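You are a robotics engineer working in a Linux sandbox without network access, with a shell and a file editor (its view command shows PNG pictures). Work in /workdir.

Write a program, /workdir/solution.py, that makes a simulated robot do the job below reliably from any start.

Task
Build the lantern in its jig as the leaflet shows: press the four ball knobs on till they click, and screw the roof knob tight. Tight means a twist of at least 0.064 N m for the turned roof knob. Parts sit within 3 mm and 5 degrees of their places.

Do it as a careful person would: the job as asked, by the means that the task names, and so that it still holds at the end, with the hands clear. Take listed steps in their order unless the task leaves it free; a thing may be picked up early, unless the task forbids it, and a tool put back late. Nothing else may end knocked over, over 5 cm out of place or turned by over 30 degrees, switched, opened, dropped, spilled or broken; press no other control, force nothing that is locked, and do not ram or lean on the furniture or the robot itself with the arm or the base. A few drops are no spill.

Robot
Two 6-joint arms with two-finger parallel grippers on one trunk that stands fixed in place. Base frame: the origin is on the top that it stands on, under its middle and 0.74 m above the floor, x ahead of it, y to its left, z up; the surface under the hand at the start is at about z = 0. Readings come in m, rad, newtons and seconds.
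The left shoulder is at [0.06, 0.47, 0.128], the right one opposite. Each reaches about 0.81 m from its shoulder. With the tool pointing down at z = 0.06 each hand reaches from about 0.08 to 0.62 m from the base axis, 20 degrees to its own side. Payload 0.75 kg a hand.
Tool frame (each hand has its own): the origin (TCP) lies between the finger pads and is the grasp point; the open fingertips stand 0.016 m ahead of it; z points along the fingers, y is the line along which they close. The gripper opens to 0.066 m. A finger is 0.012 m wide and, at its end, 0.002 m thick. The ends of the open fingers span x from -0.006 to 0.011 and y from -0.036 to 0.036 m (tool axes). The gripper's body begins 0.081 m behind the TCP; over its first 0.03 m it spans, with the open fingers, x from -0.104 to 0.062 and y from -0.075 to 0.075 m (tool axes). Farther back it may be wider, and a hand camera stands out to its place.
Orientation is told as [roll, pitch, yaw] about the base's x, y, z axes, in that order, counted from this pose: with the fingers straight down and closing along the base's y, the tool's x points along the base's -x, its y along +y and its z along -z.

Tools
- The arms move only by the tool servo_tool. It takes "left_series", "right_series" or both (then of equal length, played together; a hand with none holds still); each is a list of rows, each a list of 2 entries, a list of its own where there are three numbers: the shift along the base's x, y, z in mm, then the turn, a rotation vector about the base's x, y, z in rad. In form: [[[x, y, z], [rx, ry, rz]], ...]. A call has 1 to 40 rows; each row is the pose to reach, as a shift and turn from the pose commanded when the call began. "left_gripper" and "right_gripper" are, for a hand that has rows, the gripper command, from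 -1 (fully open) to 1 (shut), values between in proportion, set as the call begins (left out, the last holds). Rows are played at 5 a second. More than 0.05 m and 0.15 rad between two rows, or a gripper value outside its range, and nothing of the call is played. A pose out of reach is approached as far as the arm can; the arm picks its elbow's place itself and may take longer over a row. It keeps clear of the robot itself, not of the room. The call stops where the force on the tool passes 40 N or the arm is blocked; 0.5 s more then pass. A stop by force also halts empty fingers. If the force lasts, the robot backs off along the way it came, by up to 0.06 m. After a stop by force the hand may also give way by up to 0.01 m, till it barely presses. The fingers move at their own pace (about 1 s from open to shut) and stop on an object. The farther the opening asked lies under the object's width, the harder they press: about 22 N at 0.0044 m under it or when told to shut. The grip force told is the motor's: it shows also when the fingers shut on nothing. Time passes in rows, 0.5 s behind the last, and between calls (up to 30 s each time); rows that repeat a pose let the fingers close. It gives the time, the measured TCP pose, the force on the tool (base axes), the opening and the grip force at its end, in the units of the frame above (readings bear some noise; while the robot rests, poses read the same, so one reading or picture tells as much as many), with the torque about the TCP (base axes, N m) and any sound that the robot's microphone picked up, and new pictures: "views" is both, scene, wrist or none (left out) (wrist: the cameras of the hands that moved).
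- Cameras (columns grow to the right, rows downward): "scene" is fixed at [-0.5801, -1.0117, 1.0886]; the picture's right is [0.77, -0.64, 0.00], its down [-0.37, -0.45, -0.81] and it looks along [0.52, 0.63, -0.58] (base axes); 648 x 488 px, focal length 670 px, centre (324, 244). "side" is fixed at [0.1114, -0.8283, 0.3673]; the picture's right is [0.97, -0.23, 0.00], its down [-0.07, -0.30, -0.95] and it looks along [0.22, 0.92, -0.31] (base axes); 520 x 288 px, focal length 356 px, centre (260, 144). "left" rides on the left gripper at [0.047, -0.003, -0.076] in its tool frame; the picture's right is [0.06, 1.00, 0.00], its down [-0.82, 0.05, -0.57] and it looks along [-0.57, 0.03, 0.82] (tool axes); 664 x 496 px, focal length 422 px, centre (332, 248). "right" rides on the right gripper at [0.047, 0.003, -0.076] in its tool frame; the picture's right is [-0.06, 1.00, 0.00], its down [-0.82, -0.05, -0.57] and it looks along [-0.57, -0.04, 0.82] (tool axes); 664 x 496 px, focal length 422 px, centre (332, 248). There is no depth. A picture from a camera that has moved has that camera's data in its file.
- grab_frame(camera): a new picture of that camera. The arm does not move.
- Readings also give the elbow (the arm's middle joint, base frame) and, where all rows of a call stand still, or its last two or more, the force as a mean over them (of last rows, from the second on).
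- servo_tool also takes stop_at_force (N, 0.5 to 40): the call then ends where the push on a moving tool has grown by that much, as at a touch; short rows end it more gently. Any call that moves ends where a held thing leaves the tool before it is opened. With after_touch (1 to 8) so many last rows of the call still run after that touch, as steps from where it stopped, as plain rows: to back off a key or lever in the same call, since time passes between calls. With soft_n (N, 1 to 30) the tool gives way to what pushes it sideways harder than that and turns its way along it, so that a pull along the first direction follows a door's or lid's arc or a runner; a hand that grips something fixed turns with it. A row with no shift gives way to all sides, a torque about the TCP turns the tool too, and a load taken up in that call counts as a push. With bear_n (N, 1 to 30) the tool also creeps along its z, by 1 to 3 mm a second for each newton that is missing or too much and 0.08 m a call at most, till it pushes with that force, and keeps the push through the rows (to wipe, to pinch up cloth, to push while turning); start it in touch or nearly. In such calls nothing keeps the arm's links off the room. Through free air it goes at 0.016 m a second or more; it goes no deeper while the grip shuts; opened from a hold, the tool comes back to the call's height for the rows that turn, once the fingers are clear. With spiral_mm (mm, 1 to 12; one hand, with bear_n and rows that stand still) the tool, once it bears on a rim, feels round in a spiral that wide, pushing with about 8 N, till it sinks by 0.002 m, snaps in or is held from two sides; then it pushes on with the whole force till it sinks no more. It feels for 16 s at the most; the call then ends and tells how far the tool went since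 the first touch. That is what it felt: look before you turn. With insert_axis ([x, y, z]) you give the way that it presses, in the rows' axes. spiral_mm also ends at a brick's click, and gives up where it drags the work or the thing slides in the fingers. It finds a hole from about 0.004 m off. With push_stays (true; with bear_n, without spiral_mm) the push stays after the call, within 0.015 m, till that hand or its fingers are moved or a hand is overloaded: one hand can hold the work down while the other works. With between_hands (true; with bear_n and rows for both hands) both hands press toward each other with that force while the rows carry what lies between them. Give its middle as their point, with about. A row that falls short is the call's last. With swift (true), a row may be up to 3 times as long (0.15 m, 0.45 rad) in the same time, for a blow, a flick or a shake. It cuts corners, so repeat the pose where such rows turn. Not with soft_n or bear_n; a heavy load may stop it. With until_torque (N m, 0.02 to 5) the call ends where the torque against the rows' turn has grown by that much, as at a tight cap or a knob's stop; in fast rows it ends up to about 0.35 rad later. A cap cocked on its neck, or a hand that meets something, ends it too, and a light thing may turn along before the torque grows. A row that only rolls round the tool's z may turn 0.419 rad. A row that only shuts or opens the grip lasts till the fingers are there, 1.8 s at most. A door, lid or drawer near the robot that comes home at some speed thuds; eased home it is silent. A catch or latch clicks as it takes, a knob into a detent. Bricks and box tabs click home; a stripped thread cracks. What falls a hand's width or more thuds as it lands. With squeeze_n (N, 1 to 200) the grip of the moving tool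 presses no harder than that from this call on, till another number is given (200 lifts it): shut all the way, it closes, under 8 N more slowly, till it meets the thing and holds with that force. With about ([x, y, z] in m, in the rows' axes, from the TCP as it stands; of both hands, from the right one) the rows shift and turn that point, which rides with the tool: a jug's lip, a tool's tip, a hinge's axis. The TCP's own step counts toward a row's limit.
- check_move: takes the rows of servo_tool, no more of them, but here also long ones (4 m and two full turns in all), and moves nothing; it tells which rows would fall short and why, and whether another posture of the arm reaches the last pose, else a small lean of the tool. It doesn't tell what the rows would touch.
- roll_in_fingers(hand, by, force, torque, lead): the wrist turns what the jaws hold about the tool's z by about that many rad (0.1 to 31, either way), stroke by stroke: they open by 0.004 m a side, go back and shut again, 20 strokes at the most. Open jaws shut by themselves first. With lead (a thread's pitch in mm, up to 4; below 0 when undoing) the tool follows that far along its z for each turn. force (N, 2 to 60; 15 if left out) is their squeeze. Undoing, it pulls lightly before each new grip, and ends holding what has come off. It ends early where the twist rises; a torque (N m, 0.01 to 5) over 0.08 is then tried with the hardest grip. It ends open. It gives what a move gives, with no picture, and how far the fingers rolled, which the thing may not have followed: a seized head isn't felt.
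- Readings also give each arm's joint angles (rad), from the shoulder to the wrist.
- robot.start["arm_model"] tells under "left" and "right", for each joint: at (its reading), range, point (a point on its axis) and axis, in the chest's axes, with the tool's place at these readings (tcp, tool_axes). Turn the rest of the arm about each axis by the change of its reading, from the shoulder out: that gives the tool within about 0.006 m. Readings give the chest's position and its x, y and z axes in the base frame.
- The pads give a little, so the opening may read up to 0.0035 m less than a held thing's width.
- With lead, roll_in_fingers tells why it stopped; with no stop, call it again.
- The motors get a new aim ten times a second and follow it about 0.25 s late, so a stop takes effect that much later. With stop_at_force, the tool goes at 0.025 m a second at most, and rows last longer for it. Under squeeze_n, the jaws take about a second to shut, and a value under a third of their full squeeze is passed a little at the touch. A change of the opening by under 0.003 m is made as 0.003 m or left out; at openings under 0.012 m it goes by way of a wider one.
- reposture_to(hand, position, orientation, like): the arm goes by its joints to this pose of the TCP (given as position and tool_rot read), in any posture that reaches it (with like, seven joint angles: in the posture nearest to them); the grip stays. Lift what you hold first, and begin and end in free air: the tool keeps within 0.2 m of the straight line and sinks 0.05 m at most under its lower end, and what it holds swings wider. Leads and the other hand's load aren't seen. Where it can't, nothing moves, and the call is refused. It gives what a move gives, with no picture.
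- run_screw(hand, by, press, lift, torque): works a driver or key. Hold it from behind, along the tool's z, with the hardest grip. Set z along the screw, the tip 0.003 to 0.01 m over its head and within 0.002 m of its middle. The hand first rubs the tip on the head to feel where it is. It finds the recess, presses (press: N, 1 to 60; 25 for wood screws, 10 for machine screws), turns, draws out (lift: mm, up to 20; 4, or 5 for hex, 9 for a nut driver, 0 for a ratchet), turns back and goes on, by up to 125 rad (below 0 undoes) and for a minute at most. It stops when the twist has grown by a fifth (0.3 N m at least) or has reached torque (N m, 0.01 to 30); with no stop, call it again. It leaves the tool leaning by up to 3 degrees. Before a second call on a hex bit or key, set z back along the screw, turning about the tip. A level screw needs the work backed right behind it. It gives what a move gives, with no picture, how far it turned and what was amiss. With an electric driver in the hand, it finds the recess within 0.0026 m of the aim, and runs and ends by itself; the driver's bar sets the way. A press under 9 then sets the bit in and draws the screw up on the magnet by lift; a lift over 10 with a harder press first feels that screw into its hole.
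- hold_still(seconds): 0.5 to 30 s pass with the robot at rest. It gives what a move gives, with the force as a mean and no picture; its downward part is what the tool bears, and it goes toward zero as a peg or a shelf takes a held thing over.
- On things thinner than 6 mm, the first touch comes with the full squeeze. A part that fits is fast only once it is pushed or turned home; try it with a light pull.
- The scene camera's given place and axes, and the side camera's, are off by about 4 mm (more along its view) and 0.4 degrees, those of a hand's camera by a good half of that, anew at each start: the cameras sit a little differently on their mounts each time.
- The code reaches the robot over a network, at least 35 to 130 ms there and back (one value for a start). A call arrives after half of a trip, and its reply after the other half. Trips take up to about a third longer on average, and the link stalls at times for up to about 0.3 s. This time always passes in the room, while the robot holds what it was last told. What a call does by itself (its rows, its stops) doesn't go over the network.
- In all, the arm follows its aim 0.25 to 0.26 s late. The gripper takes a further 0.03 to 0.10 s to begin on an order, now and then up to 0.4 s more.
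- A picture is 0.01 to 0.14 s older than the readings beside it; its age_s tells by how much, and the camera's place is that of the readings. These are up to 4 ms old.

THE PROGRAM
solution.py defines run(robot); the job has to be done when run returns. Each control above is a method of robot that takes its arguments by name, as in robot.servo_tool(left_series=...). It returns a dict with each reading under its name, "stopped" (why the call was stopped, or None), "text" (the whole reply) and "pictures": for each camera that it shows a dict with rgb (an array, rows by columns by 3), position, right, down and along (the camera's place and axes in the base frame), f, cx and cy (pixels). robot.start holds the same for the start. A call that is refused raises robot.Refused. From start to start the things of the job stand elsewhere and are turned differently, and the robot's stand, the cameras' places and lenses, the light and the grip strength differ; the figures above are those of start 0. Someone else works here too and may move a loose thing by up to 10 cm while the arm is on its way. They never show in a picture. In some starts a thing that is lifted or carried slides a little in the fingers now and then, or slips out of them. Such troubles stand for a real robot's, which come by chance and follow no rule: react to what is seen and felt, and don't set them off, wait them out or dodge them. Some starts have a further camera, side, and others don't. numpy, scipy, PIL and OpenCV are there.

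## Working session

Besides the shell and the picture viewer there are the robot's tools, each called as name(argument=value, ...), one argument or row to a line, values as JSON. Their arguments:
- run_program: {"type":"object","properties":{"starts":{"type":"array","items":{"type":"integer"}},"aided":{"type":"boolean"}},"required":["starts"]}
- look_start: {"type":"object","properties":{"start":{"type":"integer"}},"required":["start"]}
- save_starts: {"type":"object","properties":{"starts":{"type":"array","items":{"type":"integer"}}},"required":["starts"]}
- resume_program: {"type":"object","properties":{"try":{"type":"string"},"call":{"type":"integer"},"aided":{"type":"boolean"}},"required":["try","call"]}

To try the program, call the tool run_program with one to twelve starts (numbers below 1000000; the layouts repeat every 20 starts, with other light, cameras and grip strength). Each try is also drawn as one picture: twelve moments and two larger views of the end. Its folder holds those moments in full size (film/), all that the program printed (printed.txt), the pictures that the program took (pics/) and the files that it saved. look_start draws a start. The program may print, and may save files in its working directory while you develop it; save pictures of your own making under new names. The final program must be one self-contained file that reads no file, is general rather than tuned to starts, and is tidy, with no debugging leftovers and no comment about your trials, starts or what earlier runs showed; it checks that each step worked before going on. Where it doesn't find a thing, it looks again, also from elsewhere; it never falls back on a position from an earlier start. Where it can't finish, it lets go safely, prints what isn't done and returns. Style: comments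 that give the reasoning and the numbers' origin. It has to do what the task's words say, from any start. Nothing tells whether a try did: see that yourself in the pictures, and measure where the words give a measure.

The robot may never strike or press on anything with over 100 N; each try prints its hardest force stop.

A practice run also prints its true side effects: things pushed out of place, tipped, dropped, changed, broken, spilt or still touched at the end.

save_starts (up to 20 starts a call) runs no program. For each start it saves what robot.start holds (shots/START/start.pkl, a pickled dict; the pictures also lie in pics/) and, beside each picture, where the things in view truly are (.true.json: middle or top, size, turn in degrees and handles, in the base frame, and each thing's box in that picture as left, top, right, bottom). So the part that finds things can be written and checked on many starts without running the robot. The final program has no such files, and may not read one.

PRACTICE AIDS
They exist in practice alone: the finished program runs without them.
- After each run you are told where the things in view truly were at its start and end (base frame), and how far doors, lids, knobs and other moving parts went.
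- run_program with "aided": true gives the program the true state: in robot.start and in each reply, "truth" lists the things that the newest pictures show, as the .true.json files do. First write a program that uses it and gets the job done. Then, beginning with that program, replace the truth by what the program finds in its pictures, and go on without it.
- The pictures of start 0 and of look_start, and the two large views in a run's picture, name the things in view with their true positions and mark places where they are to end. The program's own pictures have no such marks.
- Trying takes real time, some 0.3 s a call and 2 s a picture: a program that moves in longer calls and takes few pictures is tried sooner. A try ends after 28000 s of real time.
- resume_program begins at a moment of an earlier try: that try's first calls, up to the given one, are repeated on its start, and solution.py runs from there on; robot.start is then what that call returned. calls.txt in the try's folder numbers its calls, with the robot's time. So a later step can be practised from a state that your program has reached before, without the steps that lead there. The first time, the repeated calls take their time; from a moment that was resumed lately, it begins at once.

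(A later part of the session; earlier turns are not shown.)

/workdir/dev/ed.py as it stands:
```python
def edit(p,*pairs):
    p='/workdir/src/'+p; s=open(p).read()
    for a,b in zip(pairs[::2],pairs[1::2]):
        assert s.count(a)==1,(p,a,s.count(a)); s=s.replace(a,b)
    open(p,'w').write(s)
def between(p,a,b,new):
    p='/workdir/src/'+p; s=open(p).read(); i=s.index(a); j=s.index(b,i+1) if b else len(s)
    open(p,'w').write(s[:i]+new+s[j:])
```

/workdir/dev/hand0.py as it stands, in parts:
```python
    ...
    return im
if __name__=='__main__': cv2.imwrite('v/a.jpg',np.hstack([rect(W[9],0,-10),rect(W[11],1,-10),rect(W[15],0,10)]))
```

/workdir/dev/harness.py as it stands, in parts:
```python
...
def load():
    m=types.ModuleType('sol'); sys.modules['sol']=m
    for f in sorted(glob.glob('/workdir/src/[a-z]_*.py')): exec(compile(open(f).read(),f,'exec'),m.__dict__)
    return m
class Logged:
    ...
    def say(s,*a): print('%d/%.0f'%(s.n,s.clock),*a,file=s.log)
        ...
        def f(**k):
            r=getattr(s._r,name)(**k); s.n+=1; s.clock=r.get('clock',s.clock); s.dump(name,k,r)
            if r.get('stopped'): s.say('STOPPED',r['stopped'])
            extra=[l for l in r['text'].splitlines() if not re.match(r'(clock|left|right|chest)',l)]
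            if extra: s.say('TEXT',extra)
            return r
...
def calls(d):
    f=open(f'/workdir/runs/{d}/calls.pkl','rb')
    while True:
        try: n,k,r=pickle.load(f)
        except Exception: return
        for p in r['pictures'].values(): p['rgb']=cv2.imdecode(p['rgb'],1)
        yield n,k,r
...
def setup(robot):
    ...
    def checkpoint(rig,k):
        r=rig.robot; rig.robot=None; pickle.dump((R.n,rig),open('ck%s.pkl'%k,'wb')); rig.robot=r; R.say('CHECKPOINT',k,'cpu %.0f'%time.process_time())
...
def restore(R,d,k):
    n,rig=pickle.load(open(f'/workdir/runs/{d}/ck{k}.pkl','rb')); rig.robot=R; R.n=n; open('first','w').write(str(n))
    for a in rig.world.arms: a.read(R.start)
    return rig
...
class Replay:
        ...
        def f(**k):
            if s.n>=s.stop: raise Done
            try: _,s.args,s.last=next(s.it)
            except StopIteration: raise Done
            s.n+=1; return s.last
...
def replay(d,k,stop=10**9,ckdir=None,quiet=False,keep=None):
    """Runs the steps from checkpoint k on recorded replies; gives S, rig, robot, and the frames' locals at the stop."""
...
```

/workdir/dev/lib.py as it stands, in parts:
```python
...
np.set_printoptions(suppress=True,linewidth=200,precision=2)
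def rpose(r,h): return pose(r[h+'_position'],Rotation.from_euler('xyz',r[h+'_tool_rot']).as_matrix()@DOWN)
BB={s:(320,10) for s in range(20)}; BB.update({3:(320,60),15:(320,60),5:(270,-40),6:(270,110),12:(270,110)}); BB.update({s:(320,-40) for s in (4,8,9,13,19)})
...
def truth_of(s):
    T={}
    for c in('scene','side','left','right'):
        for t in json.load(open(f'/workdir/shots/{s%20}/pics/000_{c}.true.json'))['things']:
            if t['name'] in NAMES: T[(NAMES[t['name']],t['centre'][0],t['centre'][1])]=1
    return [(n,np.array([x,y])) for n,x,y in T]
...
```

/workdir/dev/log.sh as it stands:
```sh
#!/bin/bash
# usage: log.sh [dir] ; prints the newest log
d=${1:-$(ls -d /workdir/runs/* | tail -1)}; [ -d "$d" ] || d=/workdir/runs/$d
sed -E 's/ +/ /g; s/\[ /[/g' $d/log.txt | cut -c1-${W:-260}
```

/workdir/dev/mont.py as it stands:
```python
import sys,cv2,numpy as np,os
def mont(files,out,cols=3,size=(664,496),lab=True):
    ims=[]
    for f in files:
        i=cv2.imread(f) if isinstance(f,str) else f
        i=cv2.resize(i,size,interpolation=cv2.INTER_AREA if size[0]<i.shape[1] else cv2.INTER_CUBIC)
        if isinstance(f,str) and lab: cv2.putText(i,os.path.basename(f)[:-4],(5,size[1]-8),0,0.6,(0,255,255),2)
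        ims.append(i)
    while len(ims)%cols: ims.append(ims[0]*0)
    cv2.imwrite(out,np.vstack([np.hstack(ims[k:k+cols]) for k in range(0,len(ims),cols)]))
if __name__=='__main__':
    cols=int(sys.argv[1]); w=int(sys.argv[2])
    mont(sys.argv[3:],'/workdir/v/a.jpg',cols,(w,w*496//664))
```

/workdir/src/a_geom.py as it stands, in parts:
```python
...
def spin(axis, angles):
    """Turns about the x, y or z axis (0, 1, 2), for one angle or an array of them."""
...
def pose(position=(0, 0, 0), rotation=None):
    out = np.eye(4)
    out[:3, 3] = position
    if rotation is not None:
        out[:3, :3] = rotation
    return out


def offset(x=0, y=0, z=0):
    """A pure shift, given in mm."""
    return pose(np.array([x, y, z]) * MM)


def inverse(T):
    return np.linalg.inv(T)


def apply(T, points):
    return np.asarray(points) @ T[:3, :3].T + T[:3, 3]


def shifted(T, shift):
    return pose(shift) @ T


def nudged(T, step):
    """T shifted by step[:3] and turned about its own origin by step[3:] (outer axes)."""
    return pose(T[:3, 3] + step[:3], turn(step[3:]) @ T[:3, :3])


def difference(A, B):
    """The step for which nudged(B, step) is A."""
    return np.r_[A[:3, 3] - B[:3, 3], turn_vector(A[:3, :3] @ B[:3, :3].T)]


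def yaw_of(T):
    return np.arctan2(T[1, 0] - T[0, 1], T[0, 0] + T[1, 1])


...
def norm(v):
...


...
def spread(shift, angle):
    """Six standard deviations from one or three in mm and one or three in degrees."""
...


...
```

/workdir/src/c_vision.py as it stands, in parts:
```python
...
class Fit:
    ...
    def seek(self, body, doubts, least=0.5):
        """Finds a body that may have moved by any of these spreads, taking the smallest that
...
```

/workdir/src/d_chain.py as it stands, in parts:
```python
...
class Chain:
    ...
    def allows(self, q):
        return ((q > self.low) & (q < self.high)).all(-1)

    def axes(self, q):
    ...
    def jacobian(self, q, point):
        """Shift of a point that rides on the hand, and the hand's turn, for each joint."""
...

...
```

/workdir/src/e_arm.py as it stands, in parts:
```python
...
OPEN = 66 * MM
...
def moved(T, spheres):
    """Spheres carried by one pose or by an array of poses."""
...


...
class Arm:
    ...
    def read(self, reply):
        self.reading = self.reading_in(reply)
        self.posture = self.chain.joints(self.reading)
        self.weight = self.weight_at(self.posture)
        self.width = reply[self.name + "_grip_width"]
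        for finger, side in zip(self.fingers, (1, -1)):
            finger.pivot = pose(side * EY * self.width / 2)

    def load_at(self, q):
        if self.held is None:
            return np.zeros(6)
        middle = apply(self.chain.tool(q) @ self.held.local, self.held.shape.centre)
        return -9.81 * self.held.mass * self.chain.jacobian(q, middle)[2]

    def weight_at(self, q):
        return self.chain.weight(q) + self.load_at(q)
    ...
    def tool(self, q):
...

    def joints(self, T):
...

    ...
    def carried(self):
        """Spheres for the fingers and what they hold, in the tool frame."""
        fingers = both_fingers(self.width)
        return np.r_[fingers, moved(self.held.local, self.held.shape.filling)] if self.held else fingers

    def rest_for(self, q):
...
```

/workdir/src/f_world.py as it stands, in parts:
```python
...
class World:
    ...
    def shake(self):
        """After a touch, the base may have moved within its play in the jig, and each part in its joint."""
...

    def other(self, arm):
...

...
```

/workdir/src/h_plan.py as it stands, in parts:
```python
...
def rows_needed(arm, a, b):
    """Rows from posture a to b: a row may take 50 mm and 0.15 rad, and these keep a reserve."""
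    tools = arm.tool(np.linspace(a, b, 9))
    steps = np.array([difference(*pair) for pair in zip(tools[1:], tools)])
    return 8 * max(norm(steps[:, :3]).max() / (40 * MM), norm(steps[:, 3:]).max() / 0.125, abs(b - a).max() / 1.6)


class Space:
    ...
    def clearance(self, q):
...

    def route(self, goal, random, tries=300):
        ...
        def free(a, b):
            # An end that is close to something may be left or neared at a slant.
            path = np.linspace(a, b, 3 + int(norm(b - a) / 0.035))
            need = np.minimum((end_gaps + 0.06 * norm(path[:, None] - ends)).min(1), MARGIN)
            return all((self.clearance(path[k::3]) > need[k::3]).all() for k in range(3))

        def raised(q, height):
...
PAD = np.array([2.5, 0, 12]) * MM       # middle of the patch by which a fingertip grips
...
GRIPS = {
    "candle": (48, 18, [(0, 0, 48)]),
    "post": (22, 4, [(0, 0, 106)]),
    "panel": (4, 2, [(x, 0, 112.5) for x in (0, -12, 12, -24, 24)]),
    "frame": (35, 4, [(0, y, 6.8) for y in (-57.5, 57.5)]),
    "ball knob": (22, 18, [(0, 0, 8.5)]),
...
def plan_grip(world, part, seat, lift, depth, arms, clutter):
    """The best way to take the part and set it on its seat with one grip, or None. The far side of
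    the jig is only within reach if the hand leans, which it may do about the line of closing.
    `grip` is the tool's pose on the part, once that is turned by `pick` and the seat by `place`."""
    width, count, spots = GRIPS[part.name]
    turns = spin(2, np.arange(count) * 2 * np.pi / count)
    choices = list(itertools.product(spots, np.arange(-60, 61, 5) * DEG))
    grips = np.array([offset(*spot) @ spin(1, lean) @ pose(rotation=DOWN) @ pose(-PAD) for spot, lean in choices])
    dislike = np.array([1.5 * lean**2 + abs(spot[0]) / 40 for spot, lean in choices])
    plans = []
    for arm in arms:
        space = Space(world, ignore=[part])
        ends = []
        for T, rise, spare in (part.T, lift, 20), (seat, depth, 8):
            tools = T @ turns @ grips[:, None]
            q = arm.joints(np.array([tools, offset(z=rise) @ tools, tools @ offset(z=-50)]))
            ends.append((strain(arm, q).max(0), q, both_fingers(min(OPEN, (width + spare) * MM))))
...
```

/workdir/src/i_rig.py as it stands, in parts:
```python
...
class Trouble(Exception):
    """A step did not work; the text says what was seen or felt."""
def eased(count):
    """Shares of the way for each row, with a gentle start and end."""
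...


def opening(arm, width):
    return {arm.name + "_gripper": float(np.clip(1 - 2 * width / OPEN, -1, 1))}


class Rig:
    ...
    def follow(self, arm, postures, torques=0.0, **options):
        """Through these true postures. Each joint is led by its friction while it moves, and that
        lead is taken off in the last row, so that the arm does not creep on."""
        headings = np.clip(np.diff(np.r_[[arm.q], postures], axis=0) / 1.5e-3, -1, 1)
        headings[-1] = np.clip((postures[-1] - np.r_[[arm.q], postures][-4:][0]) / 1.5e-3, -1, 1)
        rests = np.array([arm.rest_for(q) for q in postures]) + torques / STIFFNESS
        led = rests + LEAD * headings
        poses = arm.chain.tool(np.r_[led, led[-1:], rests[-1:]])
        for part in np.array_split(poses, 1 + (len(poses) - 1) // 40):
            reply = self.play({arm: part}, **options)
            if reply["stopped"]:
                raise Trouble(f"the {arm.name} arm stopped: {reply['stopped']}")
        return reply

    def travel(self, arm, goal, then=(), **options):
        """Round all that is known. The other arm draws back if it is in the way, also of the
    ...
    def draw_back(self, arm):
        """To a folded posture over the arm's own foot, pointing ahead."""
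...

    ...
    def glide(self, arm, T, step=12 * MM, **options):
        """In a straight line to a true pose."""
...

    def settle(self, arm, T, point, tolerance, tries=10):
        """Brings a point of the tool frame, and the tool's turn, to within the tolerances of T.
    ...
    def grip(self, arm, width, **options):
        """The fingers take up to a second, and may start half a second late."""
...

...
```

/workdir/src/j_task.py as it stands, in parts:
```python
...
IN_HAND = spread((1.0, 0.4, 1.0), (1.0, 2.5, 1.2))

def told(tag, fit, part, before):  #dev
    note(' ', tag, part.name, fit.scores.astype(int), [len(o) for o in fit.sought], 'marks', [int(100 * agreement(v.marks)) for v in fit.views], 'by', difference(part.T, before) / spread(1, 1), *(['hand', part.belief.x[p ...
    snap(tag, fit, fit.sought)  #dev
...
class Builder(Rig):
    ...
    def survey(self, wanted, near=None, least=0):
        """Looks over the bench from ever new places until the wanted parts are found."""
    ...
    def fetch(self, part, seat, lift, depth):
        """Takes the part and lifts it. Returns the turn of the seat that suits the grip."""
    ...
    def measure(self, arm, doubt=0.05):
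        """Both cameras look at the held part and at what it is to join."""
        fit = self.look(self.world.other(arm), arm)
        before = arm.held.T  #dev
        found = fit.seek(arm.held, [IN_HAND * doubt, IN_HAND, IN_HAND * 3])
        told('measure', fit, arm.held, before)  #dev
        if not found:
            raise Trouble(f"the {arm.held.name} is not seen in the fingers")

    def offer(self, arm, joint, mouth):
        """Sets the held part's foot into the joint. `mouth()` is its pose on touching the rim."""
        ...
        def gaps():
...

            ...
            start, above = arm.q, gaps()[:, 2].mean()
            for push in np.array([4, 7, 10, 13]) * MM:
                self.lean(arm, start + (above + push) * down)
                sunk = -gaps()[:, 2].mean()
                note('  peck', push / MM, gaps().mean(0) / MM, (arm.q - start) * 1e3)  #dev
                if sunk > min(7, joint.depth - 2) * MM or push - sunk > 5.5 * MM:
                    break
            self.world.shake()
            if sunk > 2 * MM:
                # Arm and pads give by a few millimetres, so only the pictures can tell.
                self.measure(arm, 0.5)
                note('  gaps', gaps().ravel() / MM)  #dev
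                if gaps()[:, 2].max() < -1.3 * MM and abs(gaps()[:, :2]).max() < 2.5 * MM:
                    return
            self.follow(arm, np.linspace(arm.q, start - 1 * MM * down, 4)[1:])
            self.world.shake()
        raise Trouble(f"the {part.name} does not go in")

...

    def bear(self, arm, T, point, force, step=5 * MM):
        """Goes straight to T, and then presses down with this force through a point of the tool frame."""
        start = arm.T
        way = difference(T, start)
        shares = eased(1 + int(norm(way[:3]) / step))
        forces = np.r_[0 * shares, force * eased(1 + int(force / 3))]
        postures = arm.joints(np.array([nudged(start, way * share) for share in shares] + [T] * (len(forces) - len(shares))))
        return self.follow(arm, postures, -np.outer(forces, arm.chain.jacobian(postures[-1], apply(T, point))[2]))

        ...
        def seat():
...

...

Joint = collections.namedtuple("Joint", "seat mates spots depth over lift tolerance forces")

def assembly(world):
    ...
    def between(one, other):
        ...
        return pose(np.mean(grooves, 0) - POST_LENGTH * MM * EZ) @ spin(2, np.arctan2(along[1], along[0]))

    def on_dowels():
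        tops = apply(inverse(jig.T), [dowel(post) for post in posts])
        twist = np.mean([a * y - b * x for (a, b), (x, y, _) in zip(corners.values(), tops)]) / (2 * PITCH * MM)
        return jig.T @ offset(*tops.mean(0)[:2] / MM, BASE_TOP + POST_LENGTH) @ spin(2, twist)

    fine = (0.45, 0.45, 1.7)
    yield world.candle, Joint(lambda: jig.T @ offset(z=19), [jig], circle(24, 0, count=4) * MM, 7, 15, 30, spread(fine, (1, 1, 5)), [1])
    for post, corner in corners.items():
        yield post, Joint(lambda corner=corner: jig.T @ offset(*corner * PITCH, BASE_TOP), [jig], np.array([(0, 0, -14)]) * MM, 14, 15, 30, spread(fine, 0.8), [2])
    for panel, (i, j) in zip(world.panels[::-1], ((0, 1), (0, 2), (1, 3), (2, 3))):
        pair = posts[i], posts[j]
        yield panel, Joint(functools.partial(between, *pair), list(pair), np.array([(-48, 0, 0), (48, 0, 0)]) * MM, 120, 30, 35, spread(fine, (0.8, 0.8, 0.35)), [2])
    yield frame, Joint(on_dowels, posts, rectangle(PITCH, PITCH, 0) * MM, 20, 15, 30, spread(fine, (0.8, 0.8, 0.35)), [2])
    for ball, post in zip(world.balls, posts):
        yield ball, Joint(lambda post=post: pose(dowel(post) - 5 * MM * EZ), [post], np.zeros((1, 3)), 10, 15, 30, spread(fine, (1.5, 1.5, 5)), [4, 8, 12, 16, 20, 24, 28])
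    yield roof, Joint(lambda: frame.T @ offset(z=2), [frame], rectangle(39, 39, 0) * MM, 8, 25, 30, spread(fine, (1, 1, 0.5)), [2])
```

```bash
cd /workdir && export OMP_NUM_THREADS=1 OPENBLAS_NUM_THREADS=1 && dev/log.sh 015_start4 | grep -A30 Traceback | grep -E "File" | cut -c1-150 | tail -7; python3 - <<'E' 2>&1 | grep -v '^ '
import sys; sys.path[:0]=['dev']
import harness,numpy as np
S,rig,R,L=harness.replay('015_start4',4,93,quiet=True)
arm=L['drive']['arm']; print(arm.q/S.DEG,L['drive']['q']/S.DEG,L['drive']['count'],[q/S.DEG for q in L['view_from']['route']]); print(arm.chain.low/S.DEG,arm.chain.high/S.DEG,arm.chain.lengths*1e3)
print(L['play']['options']['right_series'][0], arm.sag*S.STIFFNESS,arm.trim*1e3,arm.chain.joints(arm.command)/S.DEG)
for i,(n,k,r) in enumerate(harness.calls('015_start4')):
    if i>89: arm.read(r); print(i,r['clock'],len(k.get('right_series',[])),arm.posture/S.DEG,r['right_wrist_force'],r['right_joint angles'])
E
```

```text
 File "/workdir/src/i_rig.py", line 121, in view_from
 File "/workdir/src/i_rig.py", line 76, in drive
 File "/workdir/src/i_rig.py", line 48, in follow
 File "/workdir/src/i_rig.py", line 30, in play
 File "/workdir/dev/harness.py", line 18, in f
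[-152.3 -132.0   96.8  105.2  173.5  -63.9] [ 92.5 -87.2 102.4 -49.9  81.7  25.7] 46 [array([  26.8, -142.9,   96.6,   -4.7,   79.0,    9.5]), array([ 92.5, -87.2, 102.4, -49.9,  81.7,  25.7]), array([ 92.5, -72.0, 117.5, -57.8,  63.5,  51.3])]
[-167.0 -174.8   20.0 -167.0   16.0 -166.9] [167.0 -16.8 158.8 167.0 118.0 167.1] [305.9 300.0 199.8]
[[71.32609750710151, 40.09073735985841, 76.18680413804668], [0.979604514453364, 0.34234626905014615, -0.05713942113320224]] [-0.6 -4.2  5.5  5.2  7.0 -0.4] [ 387.7  -64.6   89.3 -359.3   92.4  463.9] [ 167.4 -118.3  105.9  -28.3  142.2  125.5]
90 187.0 0 [  -0.4 -120.1  105.1    1.6   91.6   -7.8] [-1.5, 1.4, -0.5] [-0.007, -0.723, 0.0, 2.03, 0.026, 1.6, -0.136]
91 189.8 0 [  -0.5 -120.1  105.1    1.6   91.6   -7.8] [-1.0, 1.5, 0.5] [-0.007, -0.721, 0.0, 2.03, 0.026, 1.6, -0.136]
92 191.8 0 [  -0.5 -120.1  105.1    1.6   91.6   -7.8] [-1.1, 0.1, 0.0] [-0.007, -0.721, 0.0, 2.03, 0.026, 1.6, -0.136]
93 195.6 11 [-152.5 -132.1   96.5  106.4  175.4  -66.2] [-2.3, 1.8, -2.8] [0.476, -1.124, 0.0, 1.88, -0.075, 1.415, 0.136]
```

```bash
cd /workdir && export OMP_NUM_THREADS=1 OPENBLAS_NUM_THREADS=1 && python3 - <<'E'
import sys; sys.path[:0]=['dev']
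from ed import *
edit('d_chain.py','''        return ((q > self.low) & (q < self.high)).all(-1)
''','''        return ((q > self.low) & (q < self.high)).all(-1) & (self.outreach(q) > 0.1)

    def outreach(self, q):
        """How far the wrist is from the waist's axis, where the waist's angle is undefined."""
        return self.lengths[0] * np.cos(q[..., 1]) + self.lengths[1] * np.cos(q[..., 1] + q[..., 2])
''')
edit('h_plan.py','''            return all((self.clearance(path[k::3]) > need[k::3]).all() for k in range(3))
''','''            return (arm.chain.outreach(path).min() > 0.08
                    and all((self.clearance(path[k::3]) > need[k::3]).all() for k in range(3)))
''','(0, 0, 106)','(0, 0, 94)','(x, 0, 112.5)','(x, 0, 104)','[(0, 0, 48)]','[(0, 0, 42)]')
E
cat > dev/t6.py <<'E'
from lib import *
def world_of(s):
    st=pickle.load(open(f'/workdir/shots/{s}/start.pkl','rb')); W=World(st); M=offset(*BB[s])
    for b in W.landmarks+[W.leaflet]: b.pivot=M@b.pivot
    for n,xy in truth_of(s):
        p=next((p for p in W.parts if p.name==n and not p.found),None)
        if p: p.put(pose(np.r_[xy,0]),STANDING); p.found=True
    return W
if __name__=='__main__':
  for s in 0,3,4,5,6:
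    W=world_of(s); print('layout',s,BB[s])
    for part,j in assembly(W):
        if part.name=='panel':
            out=[]
            for cand in W.panels:
                for arm in W.arms:
                    pl=None if cand.built else plan_grip(W,cand,j.seat(),j.lift,j.depth+j.over,[arm],[])
                    out.append('%s%3.0f/%.1f/x%.0f'%(arm.name[0],np.arcsin(pl.grip[0,2])/DEG,pl.cost,apply(pl.grip,PAD)[0]/MM) if pl else '-')
            print(out)
        part.put(j.seat(),spread(0,0)); part.built=part.found=True
E
python3 dev/t6.py
```

```text
layout 0 (320, 10)
['-', '-', '-', '-', '-', '-', '-', '-']
['l-30/1.1/x0', '-', 'l-30/1.0/x0', '-', 'l-30/1.0/x0', '-', '-', '-']
['l-20/0.6/x0', '-', 'l-20/0.6/x0', '-', '-', '-', '-', '-']
['l-20/0.7/x0', '-', '-', '-', '-', '-', '-', '-']
layout 3 (320, 60)
['l-35/1.5/x0', '-', 'l-35/1.5/x0', '-', 'l-35/1.4/x0', '-', 'l-35/1.4/x0', '-']
['l-25/0.8/x0', '-', 'l-25/0.7/x0', '-', 'l-25/0.7/x0', '-', '-', '-']
['l 15/0.5/x0', '-', 'l 15/0.4/x0', '-', '-', '-', '-', '-']
['l-15/0.5/x0', '-', '-', '-', '-', '-', '-', '-']
layout 4 (320, -40)
['-', 'r 50/3.1/x0', '-', '-', '-', '-', '-', '-']
['l 40/1.6/x0', 'r 50/3.2/x0', 'l 40/1.6/x0', '-', 'l 40/1.5/x0', '-', '-', '-']
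['l-30/0.9/x0', 'r 50/3.4/x0', 'l-30/0.9/x0', '-', '-', '-', '-', '-']
['l-30/1.3/x0', 'r 50/3.4/x0', '-', '-', '-', '-', '-', '-']
layout 5 (270, -40)
['-', 'r 50/2.5/x0', '-', '-', '-', '-', '-', '-']
['l-35/1.3/x0', 'r 50/2.7/x0', 'l-35/1.2/x0', '-', 'l-35/1.2/x0', '-', '-', '-']
['l 25/0.8/x0', 'r 50/3.0/x0', 'l 25/0.8/x0', '-', '-', '-', '-', '-']
['l-25/1.1/x0', 'r 50/2.8/x0', '-', '-', '-', '-', '-', '-']
layout 6 (270, 110)
['l-20/0.7/x0', '-', 'l-20/0.7/x0', '-', 'l-20/0.6/x0', '-', 'l-20/0.6/x0', '-']
['l-15/0.5/x0', '-', 'l-15/0.4/x0', '-', 'l-15/0.4/x0', '-', '-', '-']
['l 10/0.4/x0', '-', 'l 10/0.3/x0', '-', '-', '-', '-', '-']
['l-10/0.4/x0', '-', '-', '-', '-', '-', '-', '-']
```

```bash
cd /workdir && export OMP_NUM_THREADS=1 OPENBLAS_NUM_THREADS=1 && python3 - <<'E'
import sys; sys.path[:0]=['dev']
from ed import *
edit('h_plan.py','[(x, 0, 104) for x in (0, -12, 12, -24, 24)]','[(x, 0, z) for z in (104, 108, 112) for x in (0, -12, 12, -24, 24)]',
 'abs(spot[0]) / 40','norm(np.subtract(spot, spots[0]) / (40, 1e3, 10))','(40 * MM), norm(steps[:, 3:]).max() / 0.125','(44 * MM), norm(steps[:, 3:]).max() / 0.135')
edit('e_arm.py','''        return np.r_[fingers, moved(self.held.local, self.held.shape.filling)] if self.held else fingers
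''','''        if self.held is None:
            return fingers
        # It may slide down by a centimetre on the way.
        slid = inverse(self.T) @ offset(z=-8) @ self.held.T
        return np.r_[fingers, moved(slid, self.held.shape.filling)]
''')
edit('i_rig.py','''        poses = arm.chain.tool(np.r_[led, led[-1:], rests[-1:]])
''','''        poses = [arm.command]
        for T in arm.chain.tool(np.r_[led, led[-1:], rests[-1:]]):
            way = difference(T, poses[-1])
            count = 1 + int(max(norm(way[:3]) / 0.049, norm(way[3:]) / 0.145))
            poses += [nudged(poses[-1], way * (k + 1) / count) for k in range(count)]
        poses = np.array(poses[1:])
''')
edit('j_task.py','IN_HAND, IN_HAND * 3]','IN_HAND, SLID]','''def told(''','''SLID = spread((7, 0.6, 7), (1.5, 6, 1.5))


def told(''','''            if sunk > 2 * MM:
''','''            if sunk > joint.bite * MM:
''','''< -1.3 * MM and abs(gaps()[:, :2]).max() < 2.5 * MM''','''< -joint.bite * MM and abs(gaps()[:, :2]).max() < (1.5 + joint.bite) * MM''')
between('j_task.py','    def bear','Joint = coll','''    def bear(self, arm, T, point, before, force):
        """Stays at T, while the downward force through a point of the tool frame changes."""
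        q = arm.joints(T)
        forces = np.linspace(before, force, 3 + int(abs(force - before) / 3))[1:]
        return self.follow(arm, np.tile(q, (len(forces), 1)), -np.outer(forces, arm.chain.jacobian(q, apply(T, point))[2]))

    def let_go(self, arm, T):
        part = arm.held
        self.grip(arm, min(OPEN, (GRIPS[part.name][0] + 10) * MM))
        arm.held = None
        part.put(T, spread(0.7, 0.8))
        self.glide(arm, arm.T @ offset(z=-50))

    def set_in(self, part, joint):
        arm, turned = self.fetch(part, joint.seat(), joint.lift, joint.depth + joint.over)

        def seat():
            return joint.seat() @ turned

        def mouth():
            return offset(z=joint.depth) @ seat()

        self.travel(arm, arm.joints(offset(z=joint.over) @ mouth() @ inverse(part.local)),
                    [arm.joints(seat() @ inverse(part.local))])
        self.offer(arm, joint, mouth)
        if part is self.world.knob:
            return
        point = apply(part.local, joint.spots.mean(0))
        for height in [*np.arange(joint.depth - 25, 15, -50), 0]:
            self.glide(arm, offset(z=height) @ seat() @ inverse(part.local), 7 * MM)
            note('  stage', difference(part.T, offset(z=height) @ seat()) / spread(1, 1))  #dev
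            if part.T[2, 3] - seat()[2, 3] > (height + 8) * MM:
                raise Trouble(f"the {part.name} sticks")
        aim, before = seat() @ inverse(part.local), 0
        for force in joint.forces:
            aim = shifted(aim, 0.6 * (seat() - part.T)[:3, 3] * (1, 1, 0))
            reply = self.bear(arm, aim, point, before, force)
            before = force
            note('  lowered', force, difference(part.T, seat()) / spread(1, 1), reply[arm.name + '_wrist_force'])  #dev
            if "snap" in reply.get("heard", ""):
                break
        if before > 3:
            self.bear(arm, seat() @ inverse(part.local), point, before, 2)
        self.let_go(arm, seat())
        self.world.shake()
        fit = self.look(*self.world.arms)
        fit.seek(part, [spread(0, 0), spread(2, 2)])
        told('PLACED', fit, part, seat())  #dev
        part.firm = part.built = True

    def sweep(self, arm, axis, grip, a, b, force, **options):
        angles = a + (b - a) * eased(3 + int(abs(b - a) / 0.135))
        postures = arm.joints(axis @ spin(2, angles) @ grip)
        return self.follow(arm, postures, np.array([-force * arm.chain.jacobian(q, axis[:3, 3])[2] for q in postures]), **options)

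    def screw(self, count=4):
        world = self.world
        knob, roof = world.knob, world.roof
        arm = knob.arm
        for stroke in range(count):
            axis = pose(np.r_[apply(roof.T, 65 * MM * EZ)[:2], knob.T[2, 3]]) @ spin(2, yaw_of(knob.T))
            grip = inverse(knob.local)
            ends = []
            for side in 1, -1:
                angles = side * np.arange(0, 360, 3) * DEG
                q = arm.joints(axis @ spin(2, angles) @ grip)
                good = arm.chain.allows(q)[1:] & (abs(np.diff(q, axis=0)).max(1) < 0.3)
                ends.append(angles[np.argmin(good)])
            self.draw_back(world.other(arm))
            self.sweep(arm, axis, grip, 0, ends[1], 2)
            self.measure(arm, 0.5)
            note('STROKE', np.array(ends) / DEG, (inverse(roof.T) @ knob.T)[:3, 3] / MM, [t for t in self.robot.grab_frame(camera='scene').get('truth', []) if 'roof' in t['name']])  #dev
            self.grip(arm, 38 * MM)
            self.sweep(arm, axis, grip, ends[1], ends[0], 0)
            self.settle(arm, axis @ spin(2, ends[0]) @ grip, PAD, spread(1, 1.5), 5)
            self.grip(arm, 0)

    def steps(self):
        world, jig = self.world, self.world.jig
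        out = [self.find_station, lambda: self.survey(world.parts, least=4)]
        out += [functools.partial(self.set_in, *job) for job in assembly(world)] + [self.screw]
        return [out[k] for k in (0, 1, 3, 4, 5, 6, 9, 11, 15, 16, 17, 18)]


''')
edit('j_task.py','tolerance forces")','tolerance forces bite", defaults=[1.3])','MM, 7, 15, 30','MM, 7, 25, 30','MM, 14, 15, 30','MM, 14, 25, 35','MM, 120, 30, 35','MM, 120, 33, 35','MM, 20, 15, 30','MM, 20, 20, 30',
 '10, 15, 30, spread(fine, (1.5, 1.5, 5)), [4, 8, 12, 16, 20, 24, 28]','10, 20, 30, spread(fine, (1.5, 1.5, 5)), [8, 12, 15, 18, 21, 24, 28]',
 '''(1, 1, 0.5)), [2])
''','''(1, 1, 0.5)), [2])
    yield world.knob, Joint(lambda: roof.T @ offset(z=60), [roof], np.zeros((1, 3)), 9, 18, 30, spread(fine, (1, 1, 5)), [2], -0.6)
''')
E
cat > dev/stub.py <<'E'
import sys,traceback
sys.path[:0]=['/workdir/dev']
import harness
def run(robot):
    S,R=harness.setup(robot); cfg=open('/workdir/dev/cfg').read().split()
    a,b=int(cfg[0]),int(cfg[1])
    rig=harness.restore(R,cfg[2],a) if a else S.Builder(R)
    for k,step in list(enumerate(rig.steps()))[a:b]:
        try:
            step(); S.checkpoint(rig,k+1)
        except Exception as e:
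            R.say('FAIL',k,repr(e),[f.name+':%d'%f.lineno for f in traceback.extract_tb(e.__traceback__)][1:])
            R.hold_still(seconds=2)
            R.say('ODD',[(t['name'],t['centre'],t['tilt']) for t in R.grab_frame(camera='scene').get('truth',[]) if t.get('tilt',0)>3])
            if any(arm.held and arm.width>.002 for arm in rig.world.arms): return
            for arm in rig.world.arms:
                if arm.held: arm.held.put(arm.held.T,S.spread(1,1)); arm.held.found=False; arm.held=None
E
cp dev/stub.py solution.py
cat > dev/fake.py <<'E'
"""Runs the program's planning on a perfect, blind robot."""
import sys; sys.path[:0]=['/workdir/dev']
import harness,pickle,numpy as np,time,traceback,types
from lib import BB,truth_of
def fake(s,verbose=False,prepare=None):
    S=harness.load(); st=pickle.load(open(f'/workdir/shots/{s}/start.pkl','rb'))
    class Robot:
        start=st; clock=0; n=0; pics=0
        class Refused(Exception): pass
        def grab_frame(s,**k): return {}
        def servo_tool(s,**k):
            r=dict(st,stopped=None,heard='snap'); s.n+=1
            for a in W.arms:
                rows=k.get(a.name+'_series'); T=a.reading; w=a.width
                if rows:
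                    X=np.array([[0]*6]+[x+y for x,y in rows]); assert len(rows)<=40
                    assert S.norm(np.diff(X[:,:3],axis=0)).max()<50
                    T=S.nudged(a.command,np.r_[X[-1,:3]*1e-3,X[-1,3:]]); n=len(rows)
                    if a.name+'_gripper' in k:
                        w=.033*(1-k[a.name+'_gripper'])
                        if w<1e-3: w=S.GRIPS[min((p for p in W.parts if p.found and p.name in S.GRIPS),key=lambda p:(S.norm(S.moved(p.T,p.shape.filling)[:,:3]-S.apply(a.T,S.PAD))).min()).name][0]*1e-3-5e-4
                r[a.name+'_position']=T[:3,3]; r[a.name+'_tool_rot']=S.Rotation.from_matrix(T[:3,:3]@S.DOWN.T).as_euler('xyz'); r[a.name+'_grip_width']=w
            s.clock+=.2*n+.6; return r
    R=Robot(); rig=S.Builder(R); W=rig.world; S.STIFFNESS=S.STIFFNESS*1e3
    for a in W.arms: a.sag*=0; a.command=a.reading; a.learn_lag=lambda s:None
    log=[]; S.note=lambda *a:(log.append(a),verbose and print('%d/%.0f'%(R.n,R.clock),*a)); S.told=lambda *a:None
    for b in W.landmarks+[W.leaflet]: b.pivot=S.offset(*BB[s])@b.pivot
    try: W.leaflet.pivot=pickle.load(open('/workdir/dev/leaflets.pkl','rb'))[s]
    except Exception: W.leaflet.pivot=S.offset(50)@W.leaflet.pivot
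    for n,xy in truth_of(s):
        p=next((p for p in W.parts if p.name==n and not p.found),None)
        if p: p.put(S.pose(np.r_[xy,0]),S.STANDING); p.found=True
    for i,p in enumerate(p for p in W.parts if not p.found): p.put(S.offset(BB[s][0]-150,BB[s][1]+60+45*i),S.STANDING); p.found=True
    def look(*arms): R.clock+=.8; R.n+=1; R.pics+=len(arms); return types.SimpleNamespace(seek=lambda *a,**k:True,views=[],add=lambda *a:[])
    rig.look=look
    if prepare: prepare(S,rig)
    t=time.time()
    try:
        for step in list(rig.steps())[2:]: step()
        out='ok'
    except Exception as e: out='FAIL %r %s'%(e,[f.name+':%d'%f.lineno for f in traceback.extract_tb(e.__traceback__)][1:])
    print(s,BB[s],'sim %.0f calls %d pics %d cpu %.0f'%(R.clock,R.n,R.pics,time.time()-t),' '.join(a[1][:3]+':'+a[2][0]+a[3].replace('lean ','').replace(' cost ','/') for a in log if a[0]=='FETCH'),out)
    return S,rig
if __name__=='__main__':
    for s in sys.argv[1:]: fake(int(s.strip('v')),s.endswith('v'))
E
python3 dev/fake.py 0 4 6; echo "0 12" > dev/cfg
```

```text
0 (320, 10) sim 557 calls 289 pics 132 cpu 18 pos:l30/0.7 pos:l15/0.4 pos:l10/0.2 pos:l5/0.1 pan:l-20/0.6 fra:r-15/0.4 bal:r-25/1.0 roo:r25/0.6 roo:l-20/1.2 FAIL Trouble('the roof knob does not go in') ['set_in:225', 'offer:193']
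4 (320, -40) sim 542 calls 283 pics 132 cpu 18 pos:l35/1.3 pos:l25/0.6 pos:l15/0.4 pos:l10/0.2 pan:l-30/0.9 fra:r10/0.3 bal:r-15/0.8 roo:r15/0.4 roo:r-20/1.0 FAIL Trouble('the roof knob does not go in') ['set_in:225', 'offer:193']
6 (270, 110) sim 242 calls 126 pics 50 cpu 7 pos:l10/0.2 pos:l5/0.2 pos:l5/0.1 pos:l5/0.1 pan:l10/0.3 fra:l15/0.3 FAIL Trouble('no free way for the right arm') ['set_in:215', 'fetch:84', 'approach:101', 'travel:66', 'draw_back:74', 'drive:78']
```

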